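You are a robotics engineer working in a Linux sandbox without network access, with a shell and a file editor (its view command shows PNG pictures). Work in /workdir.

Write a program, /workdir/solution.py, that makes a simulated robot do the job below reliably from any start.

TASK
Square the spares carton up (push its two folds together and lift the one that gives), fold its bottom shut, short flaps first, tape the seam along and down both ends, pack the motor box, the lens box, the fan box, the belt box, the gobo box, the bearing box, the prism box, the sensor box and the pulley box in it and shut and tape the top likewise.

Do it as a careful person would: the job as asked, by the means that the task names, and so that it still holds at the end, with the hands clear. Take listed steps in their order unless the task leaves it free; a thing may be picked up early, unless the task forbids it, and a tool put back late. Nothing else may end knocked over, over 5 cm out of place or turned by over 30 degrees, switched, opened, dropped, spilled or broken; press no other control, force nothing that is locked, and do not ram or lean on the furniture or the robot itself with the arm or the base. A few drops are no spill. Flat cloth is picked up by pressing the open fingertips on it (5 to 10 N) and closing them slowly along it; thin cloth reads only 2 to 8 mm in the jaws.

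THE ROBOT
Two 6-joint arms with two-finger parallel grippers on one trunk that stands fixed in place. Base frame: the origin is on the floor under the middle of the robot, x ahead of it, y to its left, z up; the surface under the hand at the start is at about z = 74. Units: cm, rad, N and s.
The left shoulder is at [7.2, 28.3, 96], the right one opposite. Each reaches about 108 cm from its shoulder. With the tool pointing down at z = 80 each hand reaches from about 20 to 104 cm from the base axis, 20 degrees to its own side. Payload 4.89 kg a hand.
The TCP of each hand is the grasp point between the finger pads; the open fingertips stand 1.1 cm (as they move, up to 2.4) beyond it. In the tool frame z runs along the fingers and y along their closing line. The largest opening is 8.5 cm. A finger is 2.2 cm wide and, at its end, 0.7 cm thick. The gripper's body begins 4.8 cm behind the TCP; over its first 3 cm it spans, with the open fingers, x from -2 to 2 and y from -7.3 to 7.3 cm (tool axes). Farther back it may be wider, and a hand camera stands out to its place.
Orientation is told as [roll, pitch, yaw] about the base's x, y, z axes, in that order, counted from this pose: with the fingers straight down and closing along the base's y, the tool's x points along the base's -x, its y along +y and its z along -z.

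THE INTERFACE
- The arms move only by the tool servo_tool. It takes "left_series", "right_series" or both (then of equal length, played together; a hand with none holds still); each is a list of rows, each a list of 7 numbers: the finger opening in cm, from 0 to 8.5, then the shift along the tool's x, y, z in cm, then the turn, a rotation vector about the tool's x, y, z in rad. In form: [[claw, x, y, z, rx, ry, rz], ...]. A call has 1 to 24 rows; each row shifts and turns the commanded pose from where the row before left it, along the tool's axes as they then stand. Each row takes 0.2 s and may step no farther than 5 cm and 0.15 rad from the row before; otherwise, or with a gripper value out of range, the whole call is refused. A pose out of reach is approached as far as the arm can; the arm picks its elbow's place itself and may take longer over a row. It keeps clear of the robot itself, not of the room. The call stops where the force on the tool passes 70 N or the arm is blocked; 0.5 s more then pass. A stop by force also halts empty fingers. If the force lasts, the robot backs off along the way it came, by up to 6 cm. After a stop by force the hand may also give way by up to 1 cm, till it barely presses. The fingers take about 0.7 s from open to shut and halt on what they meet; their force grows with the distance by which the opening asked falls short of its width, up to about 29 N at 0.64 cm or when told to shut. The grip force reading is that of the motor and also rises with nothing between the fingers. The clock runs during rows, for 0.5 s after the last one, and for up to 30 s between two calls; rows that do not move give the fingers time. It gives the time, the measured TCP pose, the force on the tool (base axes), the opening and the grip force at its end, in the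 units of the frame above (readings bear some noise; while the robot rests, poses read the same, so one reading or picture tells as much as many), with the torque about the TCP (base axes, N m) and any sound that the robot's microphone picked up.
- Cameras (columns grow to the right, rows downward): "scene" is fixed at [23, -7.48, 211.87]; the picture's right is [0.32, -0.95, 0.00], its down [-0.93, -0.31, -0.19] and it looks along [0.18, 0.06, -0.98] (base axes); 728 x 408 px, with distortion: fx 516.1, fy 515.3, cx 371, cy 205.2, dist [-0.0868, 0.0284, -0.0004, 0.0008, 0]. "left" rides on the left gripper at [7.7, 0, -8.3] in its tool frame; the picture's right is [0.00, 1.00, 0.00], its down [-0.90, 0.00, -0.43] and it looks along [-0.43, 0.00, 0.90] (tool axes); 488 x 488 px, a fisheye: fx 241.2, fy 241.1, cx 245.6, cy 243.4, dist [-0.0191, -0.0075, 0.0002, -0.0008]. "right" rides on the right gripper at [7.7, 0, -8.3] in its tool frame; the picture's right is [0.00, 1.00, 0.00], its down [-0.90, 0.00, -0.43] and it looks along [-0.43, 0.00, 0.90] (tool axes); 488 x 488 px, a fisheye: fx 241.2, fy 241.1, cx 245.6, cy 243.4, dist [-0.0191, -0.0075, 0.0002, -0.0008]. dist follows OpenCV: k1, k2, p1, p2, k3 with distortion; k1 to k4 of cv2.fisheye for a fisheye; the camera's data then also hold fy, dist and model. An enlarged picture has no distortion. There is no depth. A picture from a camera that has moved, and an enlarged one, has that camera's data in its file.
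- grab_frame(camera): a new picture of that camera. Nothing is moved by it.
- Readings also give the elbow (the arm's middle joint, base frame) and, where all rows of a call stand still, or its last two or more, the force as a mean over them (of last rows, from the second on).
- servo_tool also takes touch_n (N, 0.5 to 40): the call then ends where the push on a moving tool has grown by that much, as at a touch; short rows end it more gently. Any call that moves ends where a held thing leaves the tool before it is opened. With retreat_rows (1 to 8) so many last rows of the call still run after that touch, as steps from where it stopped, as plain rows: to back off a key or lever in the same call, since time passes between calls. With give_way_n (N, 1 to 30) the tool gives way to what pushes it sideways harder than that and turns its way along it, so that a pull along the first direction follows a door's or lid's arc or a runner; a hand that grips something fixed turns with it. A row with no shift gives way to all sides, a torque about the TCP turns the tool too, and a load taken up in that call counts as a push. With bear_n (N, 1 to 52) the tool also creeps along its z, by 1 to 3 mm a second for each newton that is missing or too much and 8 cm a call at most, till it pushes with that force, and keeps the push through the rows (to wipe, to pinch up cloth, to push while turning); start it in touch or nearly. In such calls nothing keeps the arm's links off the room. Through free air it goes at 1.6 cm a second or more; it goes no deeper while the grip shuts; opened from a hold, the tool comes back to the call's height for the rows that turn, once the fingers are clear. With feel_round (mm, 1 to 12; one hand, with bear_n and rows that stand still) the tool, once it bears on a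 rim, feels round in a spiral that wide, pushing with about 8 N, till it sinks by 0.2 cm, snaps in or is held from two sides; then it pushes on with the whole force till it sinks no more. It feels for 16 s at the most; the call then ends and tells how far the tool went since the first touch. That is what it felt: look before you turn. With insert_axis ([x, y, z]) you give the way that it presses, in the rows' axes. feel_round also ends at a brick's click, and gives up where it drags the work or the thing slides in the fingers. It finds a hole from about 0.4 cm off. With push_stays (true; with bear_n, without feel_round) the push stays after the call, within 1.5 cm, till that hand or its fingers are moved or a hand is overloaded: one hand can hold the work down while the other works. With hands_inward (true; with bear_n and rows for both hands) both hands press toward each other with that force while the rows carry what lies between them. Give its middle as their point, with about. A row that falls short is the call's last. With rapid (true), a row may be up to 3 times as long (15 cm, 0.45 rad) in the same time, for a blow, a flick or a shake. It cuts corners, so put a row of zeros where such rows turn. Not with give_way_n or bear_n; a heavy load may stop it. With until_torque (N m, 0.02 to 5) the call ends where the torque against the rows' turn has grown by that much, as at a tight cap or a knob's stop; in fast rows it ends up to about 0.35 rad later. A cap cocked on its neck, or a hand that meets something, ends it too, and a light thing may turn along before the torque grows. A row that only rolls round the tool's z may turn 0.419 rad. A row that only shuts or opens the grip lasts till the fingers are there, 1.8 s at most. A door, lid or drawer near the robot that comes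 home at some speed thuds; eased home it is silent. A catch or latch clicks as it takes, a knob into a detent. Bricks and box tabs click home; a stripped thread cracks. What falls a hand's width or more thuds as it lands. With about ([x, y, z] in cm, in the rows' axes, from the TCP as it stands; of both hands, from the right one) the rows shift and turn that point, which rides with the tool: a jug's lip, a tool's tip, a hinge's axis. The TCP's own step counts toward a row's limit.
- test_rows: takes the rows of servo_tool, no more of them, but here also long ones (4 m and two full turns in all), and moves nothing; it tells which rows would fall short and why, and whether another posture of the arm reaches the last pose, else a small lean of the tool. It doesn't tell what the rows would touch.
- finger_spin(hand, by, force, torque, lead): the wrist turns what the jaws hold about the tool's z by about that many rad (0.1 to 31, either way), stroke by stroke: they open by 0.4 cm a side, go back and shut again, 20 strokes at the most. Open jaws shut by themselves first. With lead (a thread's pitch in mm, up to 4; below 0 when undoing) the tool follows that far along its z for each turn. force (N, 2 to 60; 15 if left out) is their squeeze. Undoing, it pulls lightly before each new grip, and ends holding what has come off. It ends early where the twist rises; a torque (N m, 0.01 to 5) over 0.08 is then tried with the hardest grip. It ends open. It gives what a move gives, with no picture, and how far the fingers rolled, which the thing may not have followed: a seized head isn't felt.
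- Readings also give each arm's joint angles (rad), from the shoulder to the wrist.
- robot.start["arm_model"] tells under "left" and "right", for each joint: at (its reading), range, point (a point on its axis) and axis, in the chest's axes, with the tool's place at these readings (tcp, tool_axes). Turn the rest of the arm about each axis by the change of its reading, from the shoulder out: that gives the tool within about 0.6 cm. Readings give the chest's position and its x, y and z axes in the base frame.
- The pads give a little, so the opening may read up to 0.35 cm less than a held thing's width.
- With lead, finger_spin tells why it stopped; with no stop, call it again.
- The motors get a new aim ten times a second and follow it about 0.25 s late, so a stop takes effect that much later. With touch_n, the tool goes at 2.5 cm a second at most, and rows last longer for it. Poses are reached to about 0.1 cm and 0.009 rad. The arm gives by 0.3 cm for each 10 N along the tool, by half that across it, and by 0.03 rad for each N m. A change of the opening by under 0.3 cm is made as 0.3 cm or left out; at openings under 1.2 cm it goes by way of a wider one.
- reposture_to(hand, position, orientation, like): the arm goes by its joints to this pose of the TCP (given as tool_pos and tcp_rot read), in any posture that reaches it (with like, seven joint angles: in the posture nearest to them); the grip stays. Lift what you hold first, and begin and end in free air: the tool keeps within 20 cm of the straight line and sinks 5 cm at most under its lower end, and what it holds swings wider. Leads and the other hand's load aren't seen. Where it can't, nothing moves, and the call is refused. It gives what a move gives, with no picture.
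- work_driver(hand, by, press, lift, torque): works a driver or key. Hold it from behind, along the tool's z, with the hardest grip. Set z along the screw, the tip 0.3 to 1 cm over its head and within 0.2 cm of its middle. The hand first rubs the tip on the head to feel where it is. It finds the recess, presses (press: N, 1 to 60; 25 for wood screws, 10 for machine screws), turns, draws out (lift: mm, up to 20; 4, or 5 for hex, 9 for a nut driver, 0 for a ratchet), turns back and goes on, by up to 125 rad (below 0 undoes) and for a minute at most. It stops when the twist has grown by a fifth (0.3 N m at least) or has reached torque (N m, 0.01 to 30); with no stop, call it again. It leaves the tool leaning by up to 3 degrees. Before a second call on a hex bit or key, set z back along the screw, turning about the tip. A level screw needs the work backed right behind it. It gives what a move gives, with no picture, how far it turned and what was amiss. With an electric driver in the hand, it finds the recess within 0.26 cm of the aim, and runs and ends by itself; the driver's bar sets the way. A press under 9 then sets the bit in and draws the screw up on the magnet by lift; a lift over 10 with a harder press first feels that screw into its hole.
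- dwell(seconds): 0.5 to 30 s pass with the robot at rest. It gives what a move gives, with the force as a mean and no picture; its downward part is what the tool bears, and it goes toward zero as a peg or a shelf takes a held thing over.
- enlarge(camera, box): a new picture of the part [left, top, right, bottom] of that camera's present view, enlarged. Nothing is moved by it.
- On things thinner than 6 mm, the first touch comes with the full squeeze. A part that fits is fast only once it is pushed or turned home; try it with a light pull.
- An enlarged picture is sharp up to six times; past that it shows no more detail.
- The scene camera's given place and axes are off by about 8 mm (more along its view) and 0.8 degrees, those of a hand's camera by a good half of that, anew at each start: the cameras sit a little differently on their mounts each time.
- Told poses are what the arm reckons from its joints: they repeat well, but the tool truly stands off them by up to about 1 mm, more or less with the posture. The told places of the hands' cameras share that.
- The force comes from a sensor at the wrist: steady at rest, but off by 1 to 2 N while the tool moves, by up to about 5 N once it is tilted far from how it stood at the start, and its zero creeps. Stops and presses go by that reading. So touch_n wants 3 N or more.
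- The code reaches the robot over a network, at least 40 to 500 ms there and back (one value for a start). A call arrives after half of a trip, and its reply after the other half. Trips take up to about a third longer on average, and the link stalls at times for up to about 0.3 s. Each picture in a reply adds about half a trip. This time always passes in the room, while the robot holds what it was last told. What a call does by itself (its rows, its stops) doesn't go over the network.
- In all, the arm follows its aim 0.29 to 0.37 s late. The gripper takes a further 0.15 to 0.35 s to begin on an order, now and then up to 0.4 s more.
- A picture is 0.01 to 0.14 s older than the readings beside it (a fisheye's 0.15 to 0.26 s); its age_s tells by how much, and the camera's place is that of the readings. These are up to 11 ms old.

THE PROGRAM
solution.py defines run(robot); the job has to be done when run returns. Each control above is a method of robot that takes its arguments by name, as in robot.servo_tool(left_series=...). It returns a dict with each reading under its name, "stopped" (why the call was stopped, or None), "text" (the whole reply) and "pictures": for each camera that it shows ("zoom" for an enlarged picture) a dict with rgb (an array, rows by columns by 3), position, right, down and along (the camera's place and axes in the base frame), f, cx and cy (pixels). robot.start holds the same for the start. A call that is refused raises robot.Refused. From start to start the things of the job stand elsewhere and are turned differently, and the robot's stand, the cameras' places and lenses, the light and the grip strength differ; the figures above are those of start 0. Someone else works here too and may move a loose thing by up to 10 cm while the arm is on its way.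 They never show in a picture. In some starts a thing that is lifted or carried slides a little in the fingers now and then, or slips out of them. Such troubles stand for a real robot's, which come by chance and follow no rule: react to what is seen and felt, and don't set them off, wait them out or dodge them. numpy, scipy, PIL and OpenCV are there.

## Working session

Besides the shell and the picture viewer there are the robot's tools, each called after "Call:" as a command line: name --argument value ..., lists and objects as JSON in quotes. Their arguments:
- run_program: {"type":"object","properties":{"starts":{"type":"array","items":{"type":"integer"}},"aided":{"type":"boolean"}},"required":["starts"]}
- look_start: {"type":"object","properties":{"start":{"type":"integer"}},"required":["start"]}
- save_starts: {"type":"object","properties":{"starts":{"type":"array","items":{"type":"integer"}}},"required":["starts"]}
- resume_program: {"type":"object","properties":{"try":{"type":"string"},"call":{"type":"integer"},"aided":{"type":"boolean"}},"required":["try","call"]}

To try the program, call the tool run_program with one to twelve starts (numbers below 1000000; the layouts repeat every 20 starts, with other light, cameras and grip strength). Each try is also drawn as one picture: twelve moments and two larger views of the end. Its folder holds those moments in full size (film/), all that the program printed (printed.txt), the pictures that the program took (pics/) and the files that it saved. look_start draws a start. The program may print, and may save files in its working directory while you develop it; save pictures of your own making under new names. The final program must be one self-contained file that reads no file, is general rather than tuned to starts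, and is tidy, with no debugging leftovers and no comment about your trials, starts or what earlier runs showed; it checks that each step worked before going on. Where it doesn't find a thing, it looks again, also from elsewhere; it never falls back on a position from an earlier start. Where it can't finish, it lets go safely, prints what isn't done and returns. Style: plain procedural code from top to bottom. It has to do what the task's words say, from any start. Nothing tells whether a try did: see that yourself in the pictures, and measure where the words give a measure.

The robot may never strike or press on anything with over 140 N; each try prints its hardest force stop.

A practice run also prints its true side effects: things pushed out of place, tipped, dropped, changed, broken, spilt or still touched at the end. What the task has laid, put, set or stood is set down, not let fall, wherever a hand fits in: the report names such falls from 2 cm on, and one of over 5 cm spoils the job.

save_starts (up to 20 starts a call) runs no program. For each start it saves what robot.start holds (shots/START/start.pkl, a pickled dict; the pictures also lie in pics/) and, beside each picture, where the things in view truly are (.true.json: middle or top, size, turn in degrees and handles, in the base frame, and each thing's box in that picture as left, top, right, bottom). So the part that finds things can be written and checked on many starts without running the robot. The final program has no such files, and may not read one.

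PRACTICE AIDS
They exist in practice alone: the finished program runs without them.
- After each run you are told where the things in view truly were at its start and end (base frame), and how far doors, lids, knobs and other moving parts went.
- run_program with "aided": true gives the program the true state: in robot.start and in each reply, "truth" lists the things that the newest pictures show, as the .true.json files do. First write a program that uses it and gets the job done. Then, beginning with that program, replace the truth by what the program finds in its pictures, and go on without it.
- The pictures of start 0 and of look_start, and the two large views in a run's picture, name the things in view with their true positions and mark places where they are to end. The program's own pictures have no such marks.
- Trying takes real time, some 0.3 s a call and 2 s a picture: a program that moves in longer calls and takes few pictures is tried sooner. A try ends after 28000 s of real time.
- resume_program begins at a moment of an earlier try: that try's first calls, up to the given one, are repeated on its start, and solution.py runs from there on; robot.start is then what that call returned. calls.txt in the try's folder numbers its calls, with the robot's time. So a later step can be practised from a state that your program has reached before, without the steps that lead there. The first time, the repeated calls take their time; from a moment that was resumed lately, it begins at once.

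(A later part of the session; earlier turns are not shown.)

```bash
cd /workdir/dev; cat p1.py p4.py
```

```text
"""Squares up, tapes, packs and seals the spares carton with two arms."""
import re

import cv2
import numpy as np
from scipy.optimize import least_squares, linear_sum_assignment
from scipy.spatial.transform import Rotation

HANDS = ('left', 'right')
UP = np.array([0.0, 0.0, 1.0])
DOWN = np.diag([-1.0, 1.0, -1.0])        # tool axes with the fingers straight down
S = {}                                   # the robot, its last reading and what is known of the scene

# The carton, in cm: inner length and width, the walls' height, the flaps' depth, the card's thickness.
LENGTH, WIDTH, WALL, FLAP, CARD = 22.0, 15.0, 9.6, 7.5, 0.35
FLAT_LENGTH, TUBE = LENGTH + WIDTH, WALL + 2 * FLAP
OUTER = (LENGTH + 2 * CARD, WIDTH + 2 * CARD)
ONE_END_SHUT, BOTH_ENDS_SHUT = 17.45, 10.2

# The boxes in the order of packing: size and colour.
BOXES = {
    'motor': ((4.6, 4.6, 3.6), (70, 70, 72)),
    'lens': ((4.2, 4.2, 3.2), (232, 232, 228)),
    'fan': ((4.5, 4.5, 2.4), (75, 130, 205)),
    'belt': ((4.0, 5.2, 2.2), (238, 206, 55)),
    'gobo': ((3.8, 3.8, 2.0), (140, 95, 185)),
    'bearing': ((3.4, 3.4, 2.8), (220, 80, 75)),
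    'prism': ((4.0, 4.0, 3.0), (85, 162, 100)),
    'sensor': ((3.2, 5.0, 2.0), (240, 148, 52)),
    'pulley': ((3.2, 3.2, 2.6), (172, 174, 178)),
}

# The tape gun's own frame has x toward its nose and y toward its roll.
HUB = np.array([3.6, 0.9, 5.4])


class Trouble(Exception):
    """A step did not work and cannot be repaired."""


# ---------------------------------------------------------------- geometry

def vec(*v):
    return np.array(v, float)


def unit(v):
    return np.asarray(v, float) / np.linalg.norm(v)


def rot(axis, deg):
    return Rotation.from_rotvec(unit(axis) * np.radians(deg)).as_matrix()


def wrap(deg, period=360.0):
    return (deg + period / 2) % period - period / 2


def axes(yaw):
    """The level directions along and across a heading."""
    R = rot(UP, yaw)
    return R[:, 0], R[:, 1]


def down(yaw):
    return rot(UP, yaw) @ DOWN


def leaning(out, deg):
    """Tool axes with the camera side facing `out` and the hand leaning that way."""
    t = np.radians(deg)
    z = -out * np.sin(t) - UP * np.cos(t)
    x = out * np.cos(t) - UP * np.sin(t)
    return np.column_stack([x, np.cross(z, x), z])


def turn_between(a, b):
    return Rotation.from_matrix(a.T @ b).as_rotvec()


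def above(p, height):
    """The point at that height over the table, over p."""
    return vec(p[0], p[1], S['table'] + height)


def tip_reach(gap):
    """How far the fingertips stand beyond the TCP at an opening."""
    return float(np.interp(gap, [0, 2, 4, 6, 8.5], [2.4, 2.35, 2.2, 1.85, 1.1]))


# ---------------------------------------------------------------- moving

def call(name, **args):
    reply = getattr(S['robot'], name)(**args)
    if 'left_tool_pos' in reply:
        S['reading'] = reply
    S['heard'] += str(reply.get('heard') or '')
    S['moved'] = name in ('servo_tool', 'reposture_to')
    return reply


def pose(hand):
    r = S['reading']
    return vec(*r[hand + '_tool_pos']), Rotation.from_euler('xyz', r[hand + '_tcp_rot']).as_matrix() @ DOWN


def force(hand):
    return vec(*S['reading'][hand + '_wrist_force'])


def gap(hand):
    return S['reading'][hand + '_finger_gap']


def rest(seconds=0.5):
    call('dwell', seconds=seconds)


def plan(ways, step, turn):
    """Each hand's states at short steps through its waypoints, and the waypoint that each step leads to."""
    path = {h: [S['aim'][h] + (S['opening'][h],)] for h in ways}
    leads_to = []
    for i in range(max(map(len, ways.values()))):
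        legs = {h: (path[h][-1], w[min(i, len(w) - 1)]) for h, w in ways.items()}
        n = int(np.ceil(max(max(np.linalg.norm(b[0] - a[0]) / step, np.linalg.norm(turn_between(a[1], b[1])) / turn, 1)
                            for a, b in legs.values())))
        leads_to += [i] * n
        for h, (a, b) in legs.items():
            spin = turn_between(a[1], b[1])
            path[h] += [(a[0] + (b[0] - a[0]) * t, a[1] @ Rotation.from_rotvec(spin * t).as_matrix(),
                         b[2] if len(b) > 2 else a[2]) for t in np.arange(1, n + 1) / n]
    return path, leads_to


def arrived(hand):
    (p, R), (aim, aim_axes) = pose(hand), S['aim'][hand]
    slack = 1 + np.linalg.norm(force(hand)) / 15
    return np.linalg.norm(p - aim) < 0.7 * slack and np.linalg.norm(turn_between(R, aim_axes)) < 0.05 * slack


def move(left=None, right=None, step=4.0, turn=0.14, **options):
    """Drives the hands together through waypoints (position, axes[, opening]).

    Returns why the move ended early, or None. It goes on when something merely leaves the fingers."""
    ways = {h: [w] if isinstance(w, tuple) else w for h, w in zip(HANDS, (left, right)) if w is not None}
    path, leads_to = plan(ways, step, turn)
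    for i in range(0, len(leads_to), 24):
        series = {}
        for h in ways:
            part = path[h][i:i + 25]
            series[h + '_series'] = [[float(v) for v in (b[2], *a[1].T @ (b[0] - a[0]), *turn_between(a[1], b[1]))]
                                     for a, b in zip(part, part[1:])]
            S['aim'][h], S['opening'][h] = part[-1][:2], part[-1][2]
        why = call('servo_tool', **series, **options)['stopped']
        if why:
            S['aim'] = {h: pose(h) for h in HANDS}
            if 'held thing' not in why:
                return why
            row = re.search(r'row (\d+)', why)
            reached = leads_to[min(i + int(row[1]) - 1 if row else i, len(leads_to) - 1)]
            return move(**{h: w[min(reached, len(w) - 1):] for h, w in ways.items()}, step=step, turn=turn, **options)
        if not all(map(arrived, ways)):
            rest()
        short = [h for h in ways if not arrived(h)]
        if short:
            S['aim'].update({h: pose(h) for h in short})
            return 'the %s hand fell short' % short[0]
    return None


def go(left=None, right=None, **options):
    """A move that has to arrive."""
    why = move(left, right, **options)
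    if why:
        raise Trouble('a move was stopped: ' + why)


def shifted(hand, by):
    p, R = S['aim'][hand]
    return p + by, R


def grip(hand, opening):
    move(**{hand: S['aim'][hand] + (opening,)})


# ---------------------------------------------------------------- folding the flaps

def on_carton(s, w, z):
    """A point along the seam, across it and over the shut flaps' surface."""
    along, across = axes(S['carton'][2])
    return above(S['carton'], S['top'] + z) + along * s + across * w


def on_flap(out, deg, radius, aside, R, opening):
    """The hand's pose that has a fingertip on the outside of the flap facing `out`, folded by an angle."""
    along, across = axes(S['carton'][2])
    if abs(out @ along) > 0.5:
        hinge = on_carton(0, aside, -0.68) + out * (LENGTH + CARD) / 2
    else:
        hinge = on_carton(aside, 0, -0.25) + out * (WIDTH + CARD) / 2
    c, s = np.cos(np.radians(deg)), np.sin(np.radians(deg))
    normal = out * c + UP * s
    thickness = np.abs(normal @ R[:, :2]) @ (1.1, 0.35 if opening else 0.7)
    tip = hinge + (UP * c - out * s) * radius + normal * (CARD / 2 + thickness)
    return tip - R[:, 2] * tip_reach(opening) - out * (opening / 2 + 0.35) * bool(opening), R, opening


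def press(hand, newtons):
    """Lowers a hand till it bears on the flaps with that force; returns how high its fingertips are over them."""
    for _ in range(5):
        missing = newtons - force(hand)[2]
        if abs(missing) < 3 or gap(hand) > S['opening'][hand] + 0.6:
            break
        move(**{hand: shifted(hand, -UP * np.clip(missing / 30, -0.6, 0.6))}, step=0.4)
    p, R = pose(hand)
    return (p + R[:, 2] * tip_reach(gap(hand)) - on_carton(0, 0, 0))[2] - 1.1 * abs(R[2, 0])


def holding_down(s, w, z):
    """The left hand's pose with a fingertip on each long flap."""
    return on_carton(s, w, z + tip_reach(7)), down(S['carton'][2]), 7.0


def lifted(way, by):
    return (way[0] + UP * by, *way[1:])


def fold_short_flaps():
    """Folds both short flaps at once and leaves the left hand's open fingers holding them; tells whether it feels them."""
    yaw = S['carton'][2]
    along = axes(yaw)[0]

    def left(deg):
        return on_flap(-along, deg, np.interp(deg, [45, 90], [5.5, 6.57]), 2.3, down(yaw - 90), 8.5)

    def right(deg):
        return on_flap(along, deg, np.interp(deg, [45, 80], [5.5, 3.6]), 2.3, leaning(along, 45), 0)

    go(left=lifted(left(-20), 8), right=lifted(right(-20), 8))
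    if move(left=left(-20), right=right(-20), step=2):
        return False
    idle = force('left')[2]
    stopped = move(left=[left(a) for a in (0, 15, 30, 45, 55, 60, 66, 78, 94)],
                   right=[right(a) for a in (0, 15, 30, 45, 55, 70, 85, 94, 94)], step=0.8)
    go(right=shifted('right', along * 4 + UP * 4), step=2.5)
    S['flap force'] = force('left')[2] - idle
    return not stopped and force('left')[2] - idle > 1.5


def fold_long_flaps():
    """Folds the long flaps and leaves the left hand holding both; tells whether they lie flat."""
    yaw = S['carton'][2]
    along, across = axes(yaw)
    angles = (-5, 5, 15, 25, 35, 45, 60, 75, 90)

    def near(deg):
        return on_flap(-across, deg, np.interp(deg, [-5, 45, 90], [7.3, 6.5, 5.2]), 4, leaning(axes(yaw - 30)[0], 45), 0)

    def far(deg):
        return on_flap(across, deg, np.interp(deg, [-5, 45, 90], [6.8, 6.0, 3.82]), -7, down(yaw), 7.0)

    go(right=[(on_carton(15, -9, 9), leaning(along, 45), 0), lifted(near(-20), 3), near(-20)], step=2.5)
    move(right=[near(a) for a in angles], step=0.8)
    heights = [press('right', 22)]
    go(left=[shifted('left', UP * 10), lifted(far(-20), 5), far(-20)], step=2.5)
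    move(left=[far(a) for a in angles], step=0.8)
    heights.append(press('left', 26))
    go(right=shifted('right', along * 5 + UP * 10))
    return max(heights) < 0.8


# ---------------------------------------------------------------- taping

END = OUTER[0] / 2                       # the end walls' place along the seam
HANDLE = vec(-4.5, -1.6, 2.6)            # where the jaws take the gun
ROLLER = vec(14.15, -5.05, 2.9)
NOSE = vec(18.8, -3.38, 0.08)            # from the TCP to the roller while the gun hangs in the jaws
CARRYING = (-0.92, 0.55, 0, 1.48, 0.46, 0.78, -0.35)   # the right arm's posture at the gun's place
TAPING = (-0.51, 0.12, 0, 2.14, 0.69, -0.45, 0.26)     # and at the carton


def gun_pose(roller, yaw, pitch, roll=90):
    """The right hand's pose for the roller's place, with the gun's nose pitched down by an angle."""
    R = rot(UP, yaw) @ rot((0, 1, 0), pitch) @ rot((1, 0, 0), roll)
    return roller - R @ NOSE, R @ DOWN


def gun_at(s, z, pitch):
    return gun_pose(on_carton(s, 0, z), S['carton'][2], pitch)


def rearing():
    """The poses that rear the lying gun up while its nose stays on the table."""
    roller, poses = placed([ROLLER], S['gun'])[0], []
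    for t in np.linspace(0, 1, 13):
        level = np.cos(np.radians(55 * t)) * np.cos(np.radians(90 * t))
        height = ROLLER[2] * level + 1.2 * np.sqrt(1 - level ** 2) - 0.3
        poses.append(gun_pose(above(roller, height), S['gun'][2] * (1 - t) - 8 * t, 55 * t, 90 * t))
    return poses


def swing_to(p, R, posture):
    """Takes the right hand to a pose by the joints, which turns its wrist over."""
    angles = Rotation.from_matrix(R @ DOWN).as_euler('xyz')
    for _ in range(8):
        try:
            call('reposture_to', hand='right', position=p.tolist(), orientation=angles.tolist(), like=list(posture))
        except S['robot'].Refused:
            continue
        S['aim']['right'] = pose('right')
        if np.linalg.norm(pose('right')[0] - p) < 1:
            return
    raise Trouble('the right arm could not turn its wrist over')


def gun_stations():
    """The gun's poses on either side of the wrist's turn."""
    return gun_pose(above(vec(58, -56), 12), -8, 70), gun_at(15, 12 - S['top'], 105)


def take_gun():
    for _ in range(4):
        at = look_at_gun(S['gun'])
        p, R = placed([HANDLE], at)[0], down(at[2])
        go(right=[(p + UP * 16, R, 6), (p + UP * 5, R)])
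        if not move(right=(p, R), step=0.5, touch_n=6):
            grip('right', 0)
            if abs(gap('right') - 2.1) < 0.4 and not move(right=rearing()[1:], turn=0.08):
                go(right=[shifted('right', UP * 4), gun_stations()[0]])
                return
        grip('right', 6)
    raise Trouble('the tape gun could not be taken')


def put_gun_back():
    """Lays the gun down as it lay, allowing for how far it has slid in the jaws."""
    p, R = rearing()[-1]
    go(right=(p + UP * 6, R))
    move(right=(p - UP, R), step=0.3, touch_n=3)
    slid = np.clip((pose('right')[0][2] - p[2] - 0.6) / R[2, 0], 0, 8)
    S['slid'] = pose('right')[0][2] - p[2]
    move(right=[(p + R[:, 0] * slid, R) for p, R in rearing()[::-1]], turn=0.08)
    grip('right', 6)
    raise_hands(26, ['right'])


def give(pitch):
    """How far the gun gives in the jaws for each newton, in the seam's plane: more across its handle."""
    c, s = np.cos(np.radians(pitch)), np.sin(np.radians(pitch))
    return 0.025 * np.outer((-c, s), (-c, s)) + 0.13 * np.outer((s, c), (s, c))


def roll(points, normal, newtons):
    """Rolls through (s, z, pitch) points of a face of the carton, keeping up a push; returns the last push."""
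    normal = vec(*normal)
    for s, z, pitch in points:
        sag = give(pitch) @ normal
        move(right=gun_at(*vec(s, z) + normal * S['face'] - newtons * sag, pitch), step=1.0, turn=0.08)
        felt = force('right') - S['idle']
        push = vec(felt @ axes(S['carton'][2])[0], felt[2]) @ normal
        S['face'] += np.clip(0.7 * (push - newtons) * (sag @ normal), -0.25, 0.4)
    return push


def land(s, z, pitch, normal, newtons):
    """Feels the roller onto a face of the carton."""
    go(right=gun_at(*vec(s, z) + 2.8 * vec(*normal), pitch), step=1.0, turn=0.08)
    rest()
    S['idle'] = force('right')
    for S['face'] in np.arange(2.1, -1.5, -0.3):
        if roll([(s, z, pitch)], normal, newtons) > 0.6 * newtons:
            return
    raise Trouble('the roller did not meet the carton')


def tape_right_end():
    """Starts the tape low on the right end wall and leads it over the edge."""
    start = min(5.4, S['top'] / 2 - 0.3)
    if force('left')[2] < 10:
        press('left', 16)
    land(END, -start, 110, (1, 0), 5.5)
    roll([(END, z, 110) for z in (-start, *np.linspace(-start, 0.6, 10))], (1, 0), 5.5)
    go(right=[gun_at(11.7, 1.9, 105), gun_at(10.8, 2.2, 75)], step=1, turn=0.08)
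    land(10.6, 0, 70, (0, 1), 7)
    roll([(s, 0, 70) for s in (10.4, 10, 9, 8)], (0, 1), 9)


def tape_along():
    """Rolls along the seam while the left hand changes over to the taped end."""
    go(left=[holding_down(-7, 0, 7), holding_down(-7, 18, 11)])
    roll([(s, 0, 66) for s in (6.5, 4.5, 2, -0.5, -3, -5.5, -8, -9.5)], (0, 1), 9)
    roll([(-10, 0, pitch) for pitch in (50, 30)], (0, 1), 5)
    go(left=[holding_down(6, 16, 11), holding_down(6, 0, 7)])
    go(left=holding_down(6, 0, 1), step=2)
    move(left=holding_down(6, 0, -0.4), step=0.5)
    press('left', 28)
    roll([(s, 0, 30) for s in (-11, -11.8)], (0, 1), 5)


def tape_left_end():
    """Rolls down the left end wall while tape is heard paying out, and tips the blade in till it snaps."""
    go(right=[gun_at(-13.1, 0.8, 30), gun_at(-13.4, 0.5, 5)], step=0.6)
    land(-END, -1, 5, (-1, 0), 5)
    rips = []
    for depth in np.arange(1.3, 5.7, 0.35):
        S['heard'] = ''
        roll([(-END, -depth, np.interp(depth, [3, 6], [5, 15]))], (-1, 0), 5)
        rips += [depth] * ('rip' in S['heard'] and depth > 1.5)
        if rips and rips[-1] > max(rips[0] + 1.3, 3.6):
            break
    for pitch in (25, 35, 44, 48, 52, 56, 60):
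        S['heard'] = ''
        roll([(-END, -depth - 0.15, pitch)], (-1, 0), 4)
        if pitch > 40 and 'snap' in S['heard']:
            break
    go(right=gun_at(-14.5, -depth, 44), step=1.5)


def tape_seam():
    """Tapes up the right end, along the seam and down the left end, and takes the gun away again."""
    along, across = axes(S['carton'][2])
    swing_to(*gun_stations()[1], TAPING)
    try:
        tape_right_end()
        tape_along()
        tape_left_end()
    except Trouble as why:
        print('The taping was broken off because %s.' % why)
    go(left=[shifted('left', UP * 7), shifted('left', UP * 11 + across * 16), holding_down(-7, 22, 11)])
    p, R = S['aim']['right']
    s = (p + R @ DOWN @ NOSE - on_carton(0, 0, 0)) @ along
    go(right=[shifted('right', along * np.sign(s) * 1.5), gun_at(s + np.sign(s) * 1.5, 5, np.interp(s, [-16, 15], [60, 90]))], step=2.5)
    go(right=[gun_at(15, 5, 90), gun_stations()[1]])
    swing_to(*gun_stations()[0], CARRYING)


def is_taped():
    """Whether orange tape shows all along the seam and down both ends."""
    move(left=viewpoint(on_carton(-END, 0, -4), -75, 55, 24), right=viewpoint(on_carton(END, 0, -4), 95, 55, 24))
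    spots = [(s, 0) for s in range(-10, 11, 2)] + [(s, -z) for s in (-END, END) for z in (1, 2, 3, 4)]
    points = np.array([[on_carton(s, w, z) for w in (-1.3, 0, 1.3, -5, 5)] for s, z in spots])
    contrast = []
    for hand, hidden_end in zip(HANDS, (END, -END)):
        v = view(hand)
        orange = tones(sample(v['smooth'], project(v, points))) @ (1, -1)
        contrast.append((np.median(orange[:, :3], axis=1) - orange[:, 3:].mean(1)) * [s != hidden_end for s, _ in spots])
    raise_hands(32)
    S['contrast'] = np.max(contrast, axis=0)
    return np.max(contrast, axis=0).min() > 0.12


def seal(stance, top):
    """Shuts and tapes the upper end of the standing carton, whose flaps will lie at that height."""
    S['top'] = top
    shut = block(*OUTER, 0, top)
    for _ in range(3):
        stand_carton(stance)
        if fold_short_flaps():
            break
        look_at_carton([stance[0]])
    else:
        raise Trouble('the short flaps could not be folded')
    for _ in range(3):
        if fold_long_flaps():
            look_at_carton([shut], ('right',))
            take_gun()
            tape_seam()
            put_gun_back()
        look_at_carton([shut])
        if is_taped():
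            return
    raise Trouble('the seam could not be shut and taped')
```

```bash
cd /workdir/dev; cat p3.py
```

```text
# ---------------------------------------------------------------- looking round

SHOULDERS = {'left': vec(7.2, 28.3, 96), 'right': vec(7.2, -28.3, 96)}
HALVES = {'left': vec(52, 14), 'right': vec(52, -42)}
SURVEY = ((0, -10, 48), (-80, -28, 37), (-80, 22, 37), (0, 25, 33), (0, -12, 30), (80, 22, 37), (80, -28, 37))
SEARCH = ((0, -10, 48), (-80, 22, 42), (0, 22, 42), (80, 22, 42))


def raise_hands(height, hands=HANDS):
    """Straight up, to at least that height over the table; at the end of their reach the hands also draw in."""
    for inward in (0, 4, 8):
        goals = {}
        for h in hands:
            p, R = S['aim'][h]
            goals[h] = above(p + inward * unit(SHOULDERS[h] - p), max(height, p[2] - S['table'])), R
        if not move(**goals):
            return
    raise Trouble('the hands could not be raised')


def stand_by(hand):
    """Takes a hand up and out to its own side."""
    raise_hands(30, [hand])
    go(**{hand: (above(vec(48, 24 if hand == 'left' else -54), 30), DOWN)})


def tour(stops, targets):
    """Each hand's pictures of its target from several sides."""
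    raise_hands(32, targets)
    pictures = {h: [] for h in targets}
    for stop in stops:
        move(**{h: viewpoint(above(p, 0), *stop) for h, p in targets.items()})
        for h in targets:
            pictures[h].append(photo(h))
    return pictures


def feel_table(views):
    """Touches the table in the widest bare place."""
    cells = above(MAP_MIDDLE, 0) + MAP
    score = room(table_map(views)[0]) * (np.abs(cells[..., :2] - (50, 14)) < (12, 18)).all(-1)
    spot = cells[np.unravel_index(score.argmax(), score.shape)]
    go(left=[(above(spot, 25), DOWN, 0), (above(spot, 7), DOWN)])
    if not any(move(left=(above(spot, z), DOWN), step=step, touch_n=4) for z, step in ((3.6, 0.3), (1.4, 0.1), (-1, 0.1))):
        raise Trouble('the table was not felt')
    S['table'] = pose('left')[0][2] - tip_reach(0)
    raise_hands(20, ['left'])


def survey():
    """Calibrates the hands' cameras, feels the table and finds the things on it."""
    pictures = tour(SURVEY, HALVES)
    for h, middle in HALVES.items():
        S['mount'][h] = mount_error(pictures[h], above(middle, 1))[0]
        outer = level_grid(above(middle + (0, 8 if h == 'left' else -20), 0), 16, 1)
        first = pictures[h][0]
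        S['tone'][h] = np.median(tones(sample(first['rgb'], project(first, outer))), axis=(0, 1))
    views = [prepared(pictures[h][i], h) for i in range(len(SURVEY)) for h in HANDS]
    feel_table(views)
    S['carton'] = find_flat(views, vec(50, -20, -60), 24, 90)
    if S['carton'] is None:
        look_at_flat(vec(50, -20, -60), 24, 90)
    S['gun'] = find_gun(views[1::2], vec(54, -55, 0), 20, 60)
    if S['gun'] is None:
        look_at_gun(vec(54, -55, 0), 20, 60)
    hidden = under(S['carton'], FLAT_LENGTH + 1, TUBE + 1)
    S['boxes'] = find_boxes(views, list(BOXES), hidden)
    S['floor'] = table_map(views)[0] | hidden
    if len(S['boxes']) < len(BOXES):
        search_boxes(list(BOXES), hidden)
    for at, size in S['boxes'].values():
        S['floor'] |= under(at, size[0] + 3, size[1] + 3)


def search_boxes(names, hidden):
    """Looks over the table again for the named boxes."""
    for middle in (HALVES['left'], vec(45, 24), vec(56, 4)):
        views = [prepared(p, 'left') for p in tour(SEARCH, {'left': middle})['left']]
        found = find_boxes(views, names, hidden)
        S['boxes'].update(found)
        if len(found) == len(names):
            break
    return found


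def pair_of_views(middle, attempt, hands=HANDS):
    """Two views of a point, which differ with the attempt: one by each hand, or both by the right one."""
    raise_hands(32, hands)
    lean, distance, swing = ((30, 40, 0), (35, 46, 25), (25, 50, -25))[attempt]
    if hands == HANDS:
        move(left=viewpoint(middle, swing - 80, lean, distance), right=viewpoint(middle, swing + 80, lean, distance))
        return [view(h) for h in HANDS]
    views = []
    for yaw in (125, 70):
        move(right=viewpoint(middle, yaw + swing / 2, lean + 5, distance))
        views.append(view('right'))
    return views


def look_at_flat(guess, reach=12, swing=40):
    for attempt in range(3):
        at = find_flat(pair_of_views(above(guess, 0), attempt), guess, reach, swing)
        if at is not None:
            S['carton'] = at
            return at
    raise Trouble('the flat carton was not found')


def look_at_carton(shapes, hands=HANDS):
    """Finds the carton near where it was and tells which of the shapes fits it best."""
    for attempt in range(3):
        views = pair_of_views(above(S['carton'], shapes[0][..., 2].max() / 2), attempt, hands)
        fits = [fit_block(views, corners, S['carton'], 12, 30) for corners in shapes]
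        best = int(np.argmax([score for _, score in fits]))
        if fits[best][1] > 0.5:
            S['carton'] = fits[best][0]
            return best
    raise Trouble('the carton was not found as it should stand')


def look_at_gun(guess, reach=12, swing=40):
    raise_hands(26, ['right'])
    for distance in (34, 44, 52):
        views = []
        for yaw, lean in ((70, 15), (0, 0)):
            move(right=viewpoint(above(guess, 3) - 4 * axes(guess[2])[0], guess[2] + yaw, lean, distance))
            views.append(view('right'))
        at = find_gun(views, guess, reach, swing)
        if at is not None:
            S['gun'] = at
            return at
    raise Trouble('the tape gun was not found')


# ---------------------------------------------------------------- handling the boxes

SEAM, ROLLING = -55, -87                 # the carton's heading while it is worked on, and while it is rolled over


def distance_to(points, at, length, width):
    """The level distance from points to a rectangle."""
    return np.linalg.norm(np.maximum(np.abs(own_frame(points, at)[..., :2]) - (length / 2, width / 2), 0), axis=-1)


def tilted(yaw, tilt):
    return leaning(-axes(yaw)[0], tilt)


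def holding(base, yaw, tilt, width):
    """The hand's pose on a box whose underside's middle is at `base`."""
    R = tilted(yaw, tilt)
    return base + UP * (0.5 + 1.1 * abs(R[2, 0])) - R[:, 2] * (tip_reach(width) - 0.5) + UP * 0.5, R


def grasps(name, carton, heading=SEAM):
    """The ways to take a box, best first: heading, width between the jaws, opening."""
    at, size = S['boxes'][name]
    others = [(a, *s[:2]) for n, (a, s) in S['boxes'].items() if n != name] + [carton]
    ways = []
    for quarter in range(4):
        yaw, width = SEAM + wrap(at[2] + 90 * quarter - SEAM), size[1 - quarter % 2]
        tips = placed([(x, y * (width / 2 + 0.5), 0) for x in (-1.3, 0, 1.3) for y in (-1, 1)], (at[0], at[1], yaw))
        clear = min([distance_to(tips, *o).min() for o in others] + [9])
        cost = 8 * max(2 - clear, 0) + (wrap(yaw - heading) / 90) ** 2
        ways.append((cost, yaw, width, width + np.clip(2 * (clear - 0.7), 1.0, 2.6)))
    return [way[1:] for way in sorted(ways) if abs(way[1] - SEAM) < 140]


def look_at_box(name):
    """Updates a box's pose from right above it; False if it is not there."""
    at, size = S['boxes'][name]
    for yaw, lean in ((SEAM, 0), (0, 15)):
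        move(left=viewpoint(above(at, size[2]), yaw, lean, 29))
        views = [view('left')]
        box = fit_box(views, name, at, 1.6)
        box = box and fit_box(views, name, box[0], 1.6)
        if box and is_box(views, name, *box):
            S['boxes'][name] = box
            return True
    return False


def locate(name, hidden):
    """Looks for a box where it was, and then all over the table."""
    if name in S['boxes'] and look_at_box(name):
        return True
    return name in search_boxes([n for n in BOXES if n not in S['packed']], hidden) and look_at_box(name)


def pick(name, tilt, ways):
    """Takes a box off the table with the left hand; returns its heading and its width in the jaws, or None."""
    for yaw, width, opening in ways:
        p, R = holding(above(S['boxes'][name][0], 0), yaw, tilt, width)
        if not move(left=[(p + UP * 19, R, opening), (p + UP * 4.5, R)]):
            if not move(left=(p, R), step=0.5, touch_n=6):
                grip('left', 0)
                if abs(gap('left') - width) < 0.6 and not move(left=shifted('left', UP * 4.6), step=1.5):
                    return yaw, width
            let_go(width)
            return None
        raise_hands(24, ['left'])
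    return None


def lower(base, yaw, tilt, width, floor=0.0):
    """Lowers the held box till it stands, at `base` or deeper; returns the height of its underside."""
    p, R = holding(base, yaw, tilt, width)
    depth = base[2] - S['table'] - floor
    for z, step, touch in ((0.6, 0.5, 6), (-1.2, 0.1, 3), (-1.3 - depth, 0.25, 4)):
        if move(left=(p + UP * z, R), step=step, touch_n=touch):
            break
    return floor + depth + pose('left')[0][2] - p[2]


def let_go(width):
    grip('left', width + 1.3)
    go(left=shifted('left', UP * 4.5), step=1.5)
    raise_hands(24, ['left'])


def move_box(name, busy, carton, tilt=0, heading=SEAM):
    """Sets a box down at a free place on the left, outside the busy cells."""
    held = pick(name, tilt, grasps(name, carton, heading))
    if not held:
        return
    (yaw, width), (at, size) = held, S['boxes'][name]
    cells = above(MAP_MIDDLE, 0) + MAP
    handy = (np.abs(cells[..., :2] - (52, 22)) < (17, 18)).all(-1)
    free = S['floor'].copy()
    for other, (a, s) in S['boxes'].items():
        free &= ~under(a, *s[:2]) | (other == name)
    fits = np.minimum(room(free), 6.0) * handy * (room(~busy) > 3.6)
    spot = cells[np.unravel_index((fits - 0.01 * np.linalg.norm(cells - above(at, 0), axis=-1)).argmax(), fits.shape)]
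    if tilt:
        raise_hands(24, ['left'])
        move(left=holding(spot + UP * 21, SEAM, tilt, width))
    move(left=holding(spot + UP * 4.6, SEAM, tilt, width), step=3)
    if gap('left') > width - 1:
        lower(spot, SEAM, tilt, width)
        S['boxes'][name] = (vec(spot[0], spot[1], at[2] + SEAM - yaw), size)
    let_go(width)


def clear_space(busy):
    """Moves the boxes that stand in the busy cells out of the way."""
    flat = (S['carton'], FLAT_LENGTH + 1, TUBE + 1)
    for _ in range(2 * len(BOXES)):
        inside = [n for n, (at, size) in S['boxes'].items() if (under(at, *size[:2]) & busy).any()]
        if not inside:
            return
        name = max(inside, key=lambda n: S['boxes'][n][0][1])
        if locate(name, under(*flat)):
            move_box(name, busy, flat)
    raise Trouble('the boxes could not be moved out of the way')


# ---------------------------------------------------------------- squaring and turning the carton

def distance_to_gun(points):
    local = own_frame(points, S['gun'])
    parts = [distance_to(points, (*placed([middle], S['gun'])[0, :2], S['gun'][2]), *size)
             for middle, size in (((-8.7, -1.6, 0), (13.4, 2.4)), ((11.5, -3.5, 0), (8, 5.6)))]
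    return np.min(parts + [np.linalg.norm(local[..., :2] - HUB[:2], axis=-1) - 5.6], axis=0)


def squeeze(along):
    """The force with which the hands press toward each other."""
    return (force('right') - force('left')) @ along / 2


def close_in(poses, half, along, newtons):
    """Brings the hands together till they squeeze with that force; returns half their distance."""
    idle = squeeze(along)
    for _ in range(6):
        move(**poses(half), step=0.35)
        excess = squeeze(along) - idle - newtons
        if abs(excess) < 2.5:
            return half
        half += np.clip(excess / 32, -0.35, 0.35)
    return None


def slide_flat(goal):
    """Takes the flat carton by two opposite edges and slides it toward a pose."""
    at = S['carton']
    turn = wrap(goal[2] - at[2])
    quarter = min(range(4), key=lambda k: abs(wrap(at[2] + 90 * k + 90 + np.clip(turn / 2, -15, 15))))
    heading = wrap(at[2] + 90 * quarter)
    turn = np.clip(heading + turn, -138, -50) - heading
    wide = (FLAT_LENGTH, TUBE)[quarter % 2] / 2 + 2.1

    def fingers(middle, turned, half, height, offset):
        along, across = axes(heading + turned)
        p = above(middle, height + tip_reach(0)) + across * offset
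        return {'left': (p - along * half, down(heading + turned), 0),
                'right': (p + along * half, down(heading + turned + 180), 0)}

    offset = max(range(-9, 10), key=lambda o: min(distance_to_gun(fingers(at, 0, wide, 0, o)['right'][0]), 4) - 0.1 * abs(o))
    go(**fingers(at, 0, wide, 14, offset))
    go(**fingers(at, 0, wide, 6, offset))
    if not move(**fingers(at, 0, wide, 0.42, offset), step=0.5, touch_n=5):
        half = close_in(lambda h: fingers(at, 0, h, 0.42, offset), wide - 1.1, axes(heading)[0], 8)
        if half:
            swivel = goal - (min(abs(turn) / 4, 5), 0, 0)
            stops = [fingers(swivel, turn * t, half, 0.42, offset) for t in np.linspace(0, 1, 9)]
            stops += [fingers(goal, turn, h, 0.42, offset) for h in (half, wide)]
            if not move(**{h: [stop[h] for stop in stops] for h in HANDS}, step=1.2, turn=0.06):
                at = vec(goal[0], goal[1], at[2] + turn)
    look_at_flat(at, 16)


def make_room():
    """Brings the flat carton to where both hands can work it, with nothing near."""
    goal = vec(50, -14.5, -82)
    while distance_to_gun(above(goal, 0) - (3, 0, 0)) < 25.5:
        goal[1] += 0.5
    S['bench'] = goal - (0, 0.5, 0)
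    stand_by('right')
    clear_space(MAP_MIDDLE[1] + MAP[..., 1] < goal[1] + 25.5)
    look_at_flat(S['carton'])
    for _ in range(6):
        if np.linalg.norm((S['carton'] - goal)[:2]) < 2.5 and abs(wrap(S['carton'][2] - goal[2])) < 5:
            return
        slide_flat(goal)
    raise Trouble('the flat carton could not be brought to the middle')


def push_folds(newtons, height):
    """Pushes the flat carton's folds together, lifts the right one and leads it well past square.

    The right hand's outer fingertip pushes at that height; its inner one later caps the fold."""
    yaw = S['carton'][2]
    along, across = axes(yaw)
    origin = above(S['carton'], 0) - along * (FLAT_LENGTH / 2 + 1)
    straddling = rot(across, 10) @ down(yaw + 90)

    def stop(s, z, tilt=0):
        R = rot(across, -tilt)
        return origin + along * s + UP * z + R @ (2.4 * UP - 1.1 * along), R @ down(yaw), 0

    def pusher(s, z):
        return origin + along * s + UP * z + straddling @ vec(0, 4.25, -1.1), straddling, 8.5

    def raised(deg):
        c, s = np.cos(np.radians(deg)), np.sin(np.radians(deg))
        z = WIDTH * s + np.interp(deg, [20, 40, 90, 105, 115], [height - 0.52, -0.28, -0.28, -0.48, -0.78])
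        x = np.interp(deg, [40, 80], [WIDTH * c + CARD * s, ((z - CARD) * c + CARD) / s])
        x -= np.interp(deg, [10, 20, 40, 90, 110], [yielded, 0.55 * yielded, 0.8, 0.4, 0.3])
        tilt, low = (np.interp(deg, [40, 70, 90, 110], values) for values in ([0, 15, 30, 48], [0.15, 0.75, 2.2, 5.0]))
        wall = np.interp(deg, [40, 70], [-CARD * s, ((low - CARD) * c - CARD) / s])
        return stop(wall, low, tilt), pusher(LENGTH + x, z)

    def lift(*angles):
        left, right = zip(*map(raised, angles))
        return move(left=list(left), right=list(right), step=0.5, turn=0.06)

    start = FLAT_LENGTH + 2.4
    go(left=[stop(0, z) for z in (14, 2)], right=[pusher(start, z) for z in (14, 2)])
    if move(left=stop(0, 0.15), right=pusher(start, height), step=0.3, touch_n=6):
        return
    if not move(right=pusher(FLAT_LENGTH - 2, height), step=0.25, touch_n=10):
        return
    for _ in range(5):
        missing = newtons - force('right') @ along
        if missing > 3:
            move(right=shifted('right', -along * min(1.2, missing / 17)), step=0.4)
    yielded = (pusher(FLAT_LENGTH, height)[0] - S['aim']['right'][0]) @ along
    if yielded > 4.5 or lift(5, 10) or lift(15, 20, 30) or force('right') @ along > 27:
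        move(right=[pusher(FLAT_LENGTH - 0.5, 2), pusher(start, 1)], step=0.5)
        return
    lift(*range(40, 111, 10))
    go(left=[shifted('left', -along * 3 + UP * 2), shifted('left', -along * 12 + UP * 12)])
    move(right=[raised(deg)[1] for deg in (*range(115, 131, 5), 134, *range(130, 64, -5))], step=0.9)
    go(right=shifted('right', along * 2 + UP * 6))


def lying(deg):
    """The corners of the tube on its side, with its short walls raised by an angle."""
    corners = block(LENGTH + 2 * CARD, TUBE, 0, (WIDTH + 2 * CARD) * np.sin(np.radians(deg)))
    corners[..., 0] += WIDTH / 2 * np.cos(np.radians(deg)) * vec(-1, 1)
    return corners


def square_up():
    for newtons, height in ((42, 0.6), (50, 0.75), (55, 0.45), (55, 0.6)):
        push_folds(newtons, height)
        if look_at_carton([lying(deg) for deg in (70, 82, 58, 40, 20, 4)]) < 3:
            return
    raise Trouble('the carton could not be squared up')


def clamping(middle, yaw, half, spin):
    """Both hands' poses with their fingertips on the carton's end walls."""
    along = axes(yaw)[0]
    poses = {}
    for hand, out in zip(HANDS, (-along, along)):
        R = rot(along, spin) @ leaning(out, 45)
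        poses[hand] = (middle + out * half + R @ vec(1.1, 0, -2.0), R, 6.0)
    return poses


def turn_carton(stance, new_height, heading):
    """Clamps the carton by its end walls and stands it on the bench place at a heading.

    Where the height of the walls' middle is to change, it is rolled a quarter turn away from the robot.
    Returns the numbers of quarter turns that it may have made."""
    corners, height, offset = stance
    yaw, spin, wide = S['carton'][2], 45 * (new_height != height), corners[..., 0].max() + 2.3
    middle = above(S['carton'], height) + axes(yaw)[1] * offset
    go(**clamping(above(middle, 27), yaw, wide, spin))
    half, rolled = None, [0]
    if not move(**clamping(middle, yaw, wide, spin), step=2):
        half = close_in(lambda h: clamping(middle, yaw, h, spin), 10.9, axes(yaw)[0], 14)
    if half:
        high = 16.5 if spin else height + 1
        states = [(middle, yaw, half, spin), (above(middle, high), yaw, half, spin),
                  (above(S['bench'], high), heading, half, -spin), (above(S['bench'], new_height + 1), heading, half, -spin)]
        poses = [clamping(*[a + (b - a) * t for a, b in zip(start, end)])
                 for start, end in zip(states, states[1:]) for t in (0.25, 0.5, 0.75, 1)]
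        stopped = move(**{h: [p[h] for p in poses] for h in HANDS}, step=1.5, turn=0.08)
        if spin:
            rolled = [1] if not stopped and squeeze(axes(heading)[0]) > 6 else [0, 1]
        middle, yaw, spin = above(S['bench'], new_height - 1), heading, -spin
        move(**clamping(middle, yaw, half, spin), step=0.15, touch_n=4)
        S['carton'] = vec(middle[0], middle[1], yaw)
    middle[2] += S['aim']['left'][0][2] - clamping(middle, yaw, wide, spin)['left'][0][2]
    move(**clamping(middle, yaw, wide, spin), step=0.6)
    go(**clamping(above(middle, 27), yaw, wide, spin))
    go(**clamping(above(middle, 32), yaw, wide, 0))
    return rolled


def stand_carton(*stances):
    """Rolls the carton from the first of some stances through to the last and heads it for the work."""
    now = 0
    for _ in range(3 * len(stances) + 1):
        last = now == len(stances) - 1
        heading = SEAM if last else ROLLING
        astray = np.linalg.norm((S['carton'] - S['bench'])[:2]) - stances[now][2]
        ready = abs(S['carton'][2] - heading) < (4 if last else 12) and astray < (2 if last else 9.5)
        if ready and last:
            return
        rolled = turn_carton(stances[now], stances[now + ready][1], heading)
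        now += rolled[look_at_carton([stances[now + k][0] for k in rolled])]
    raise Trouble('the carton could not be turned')
```

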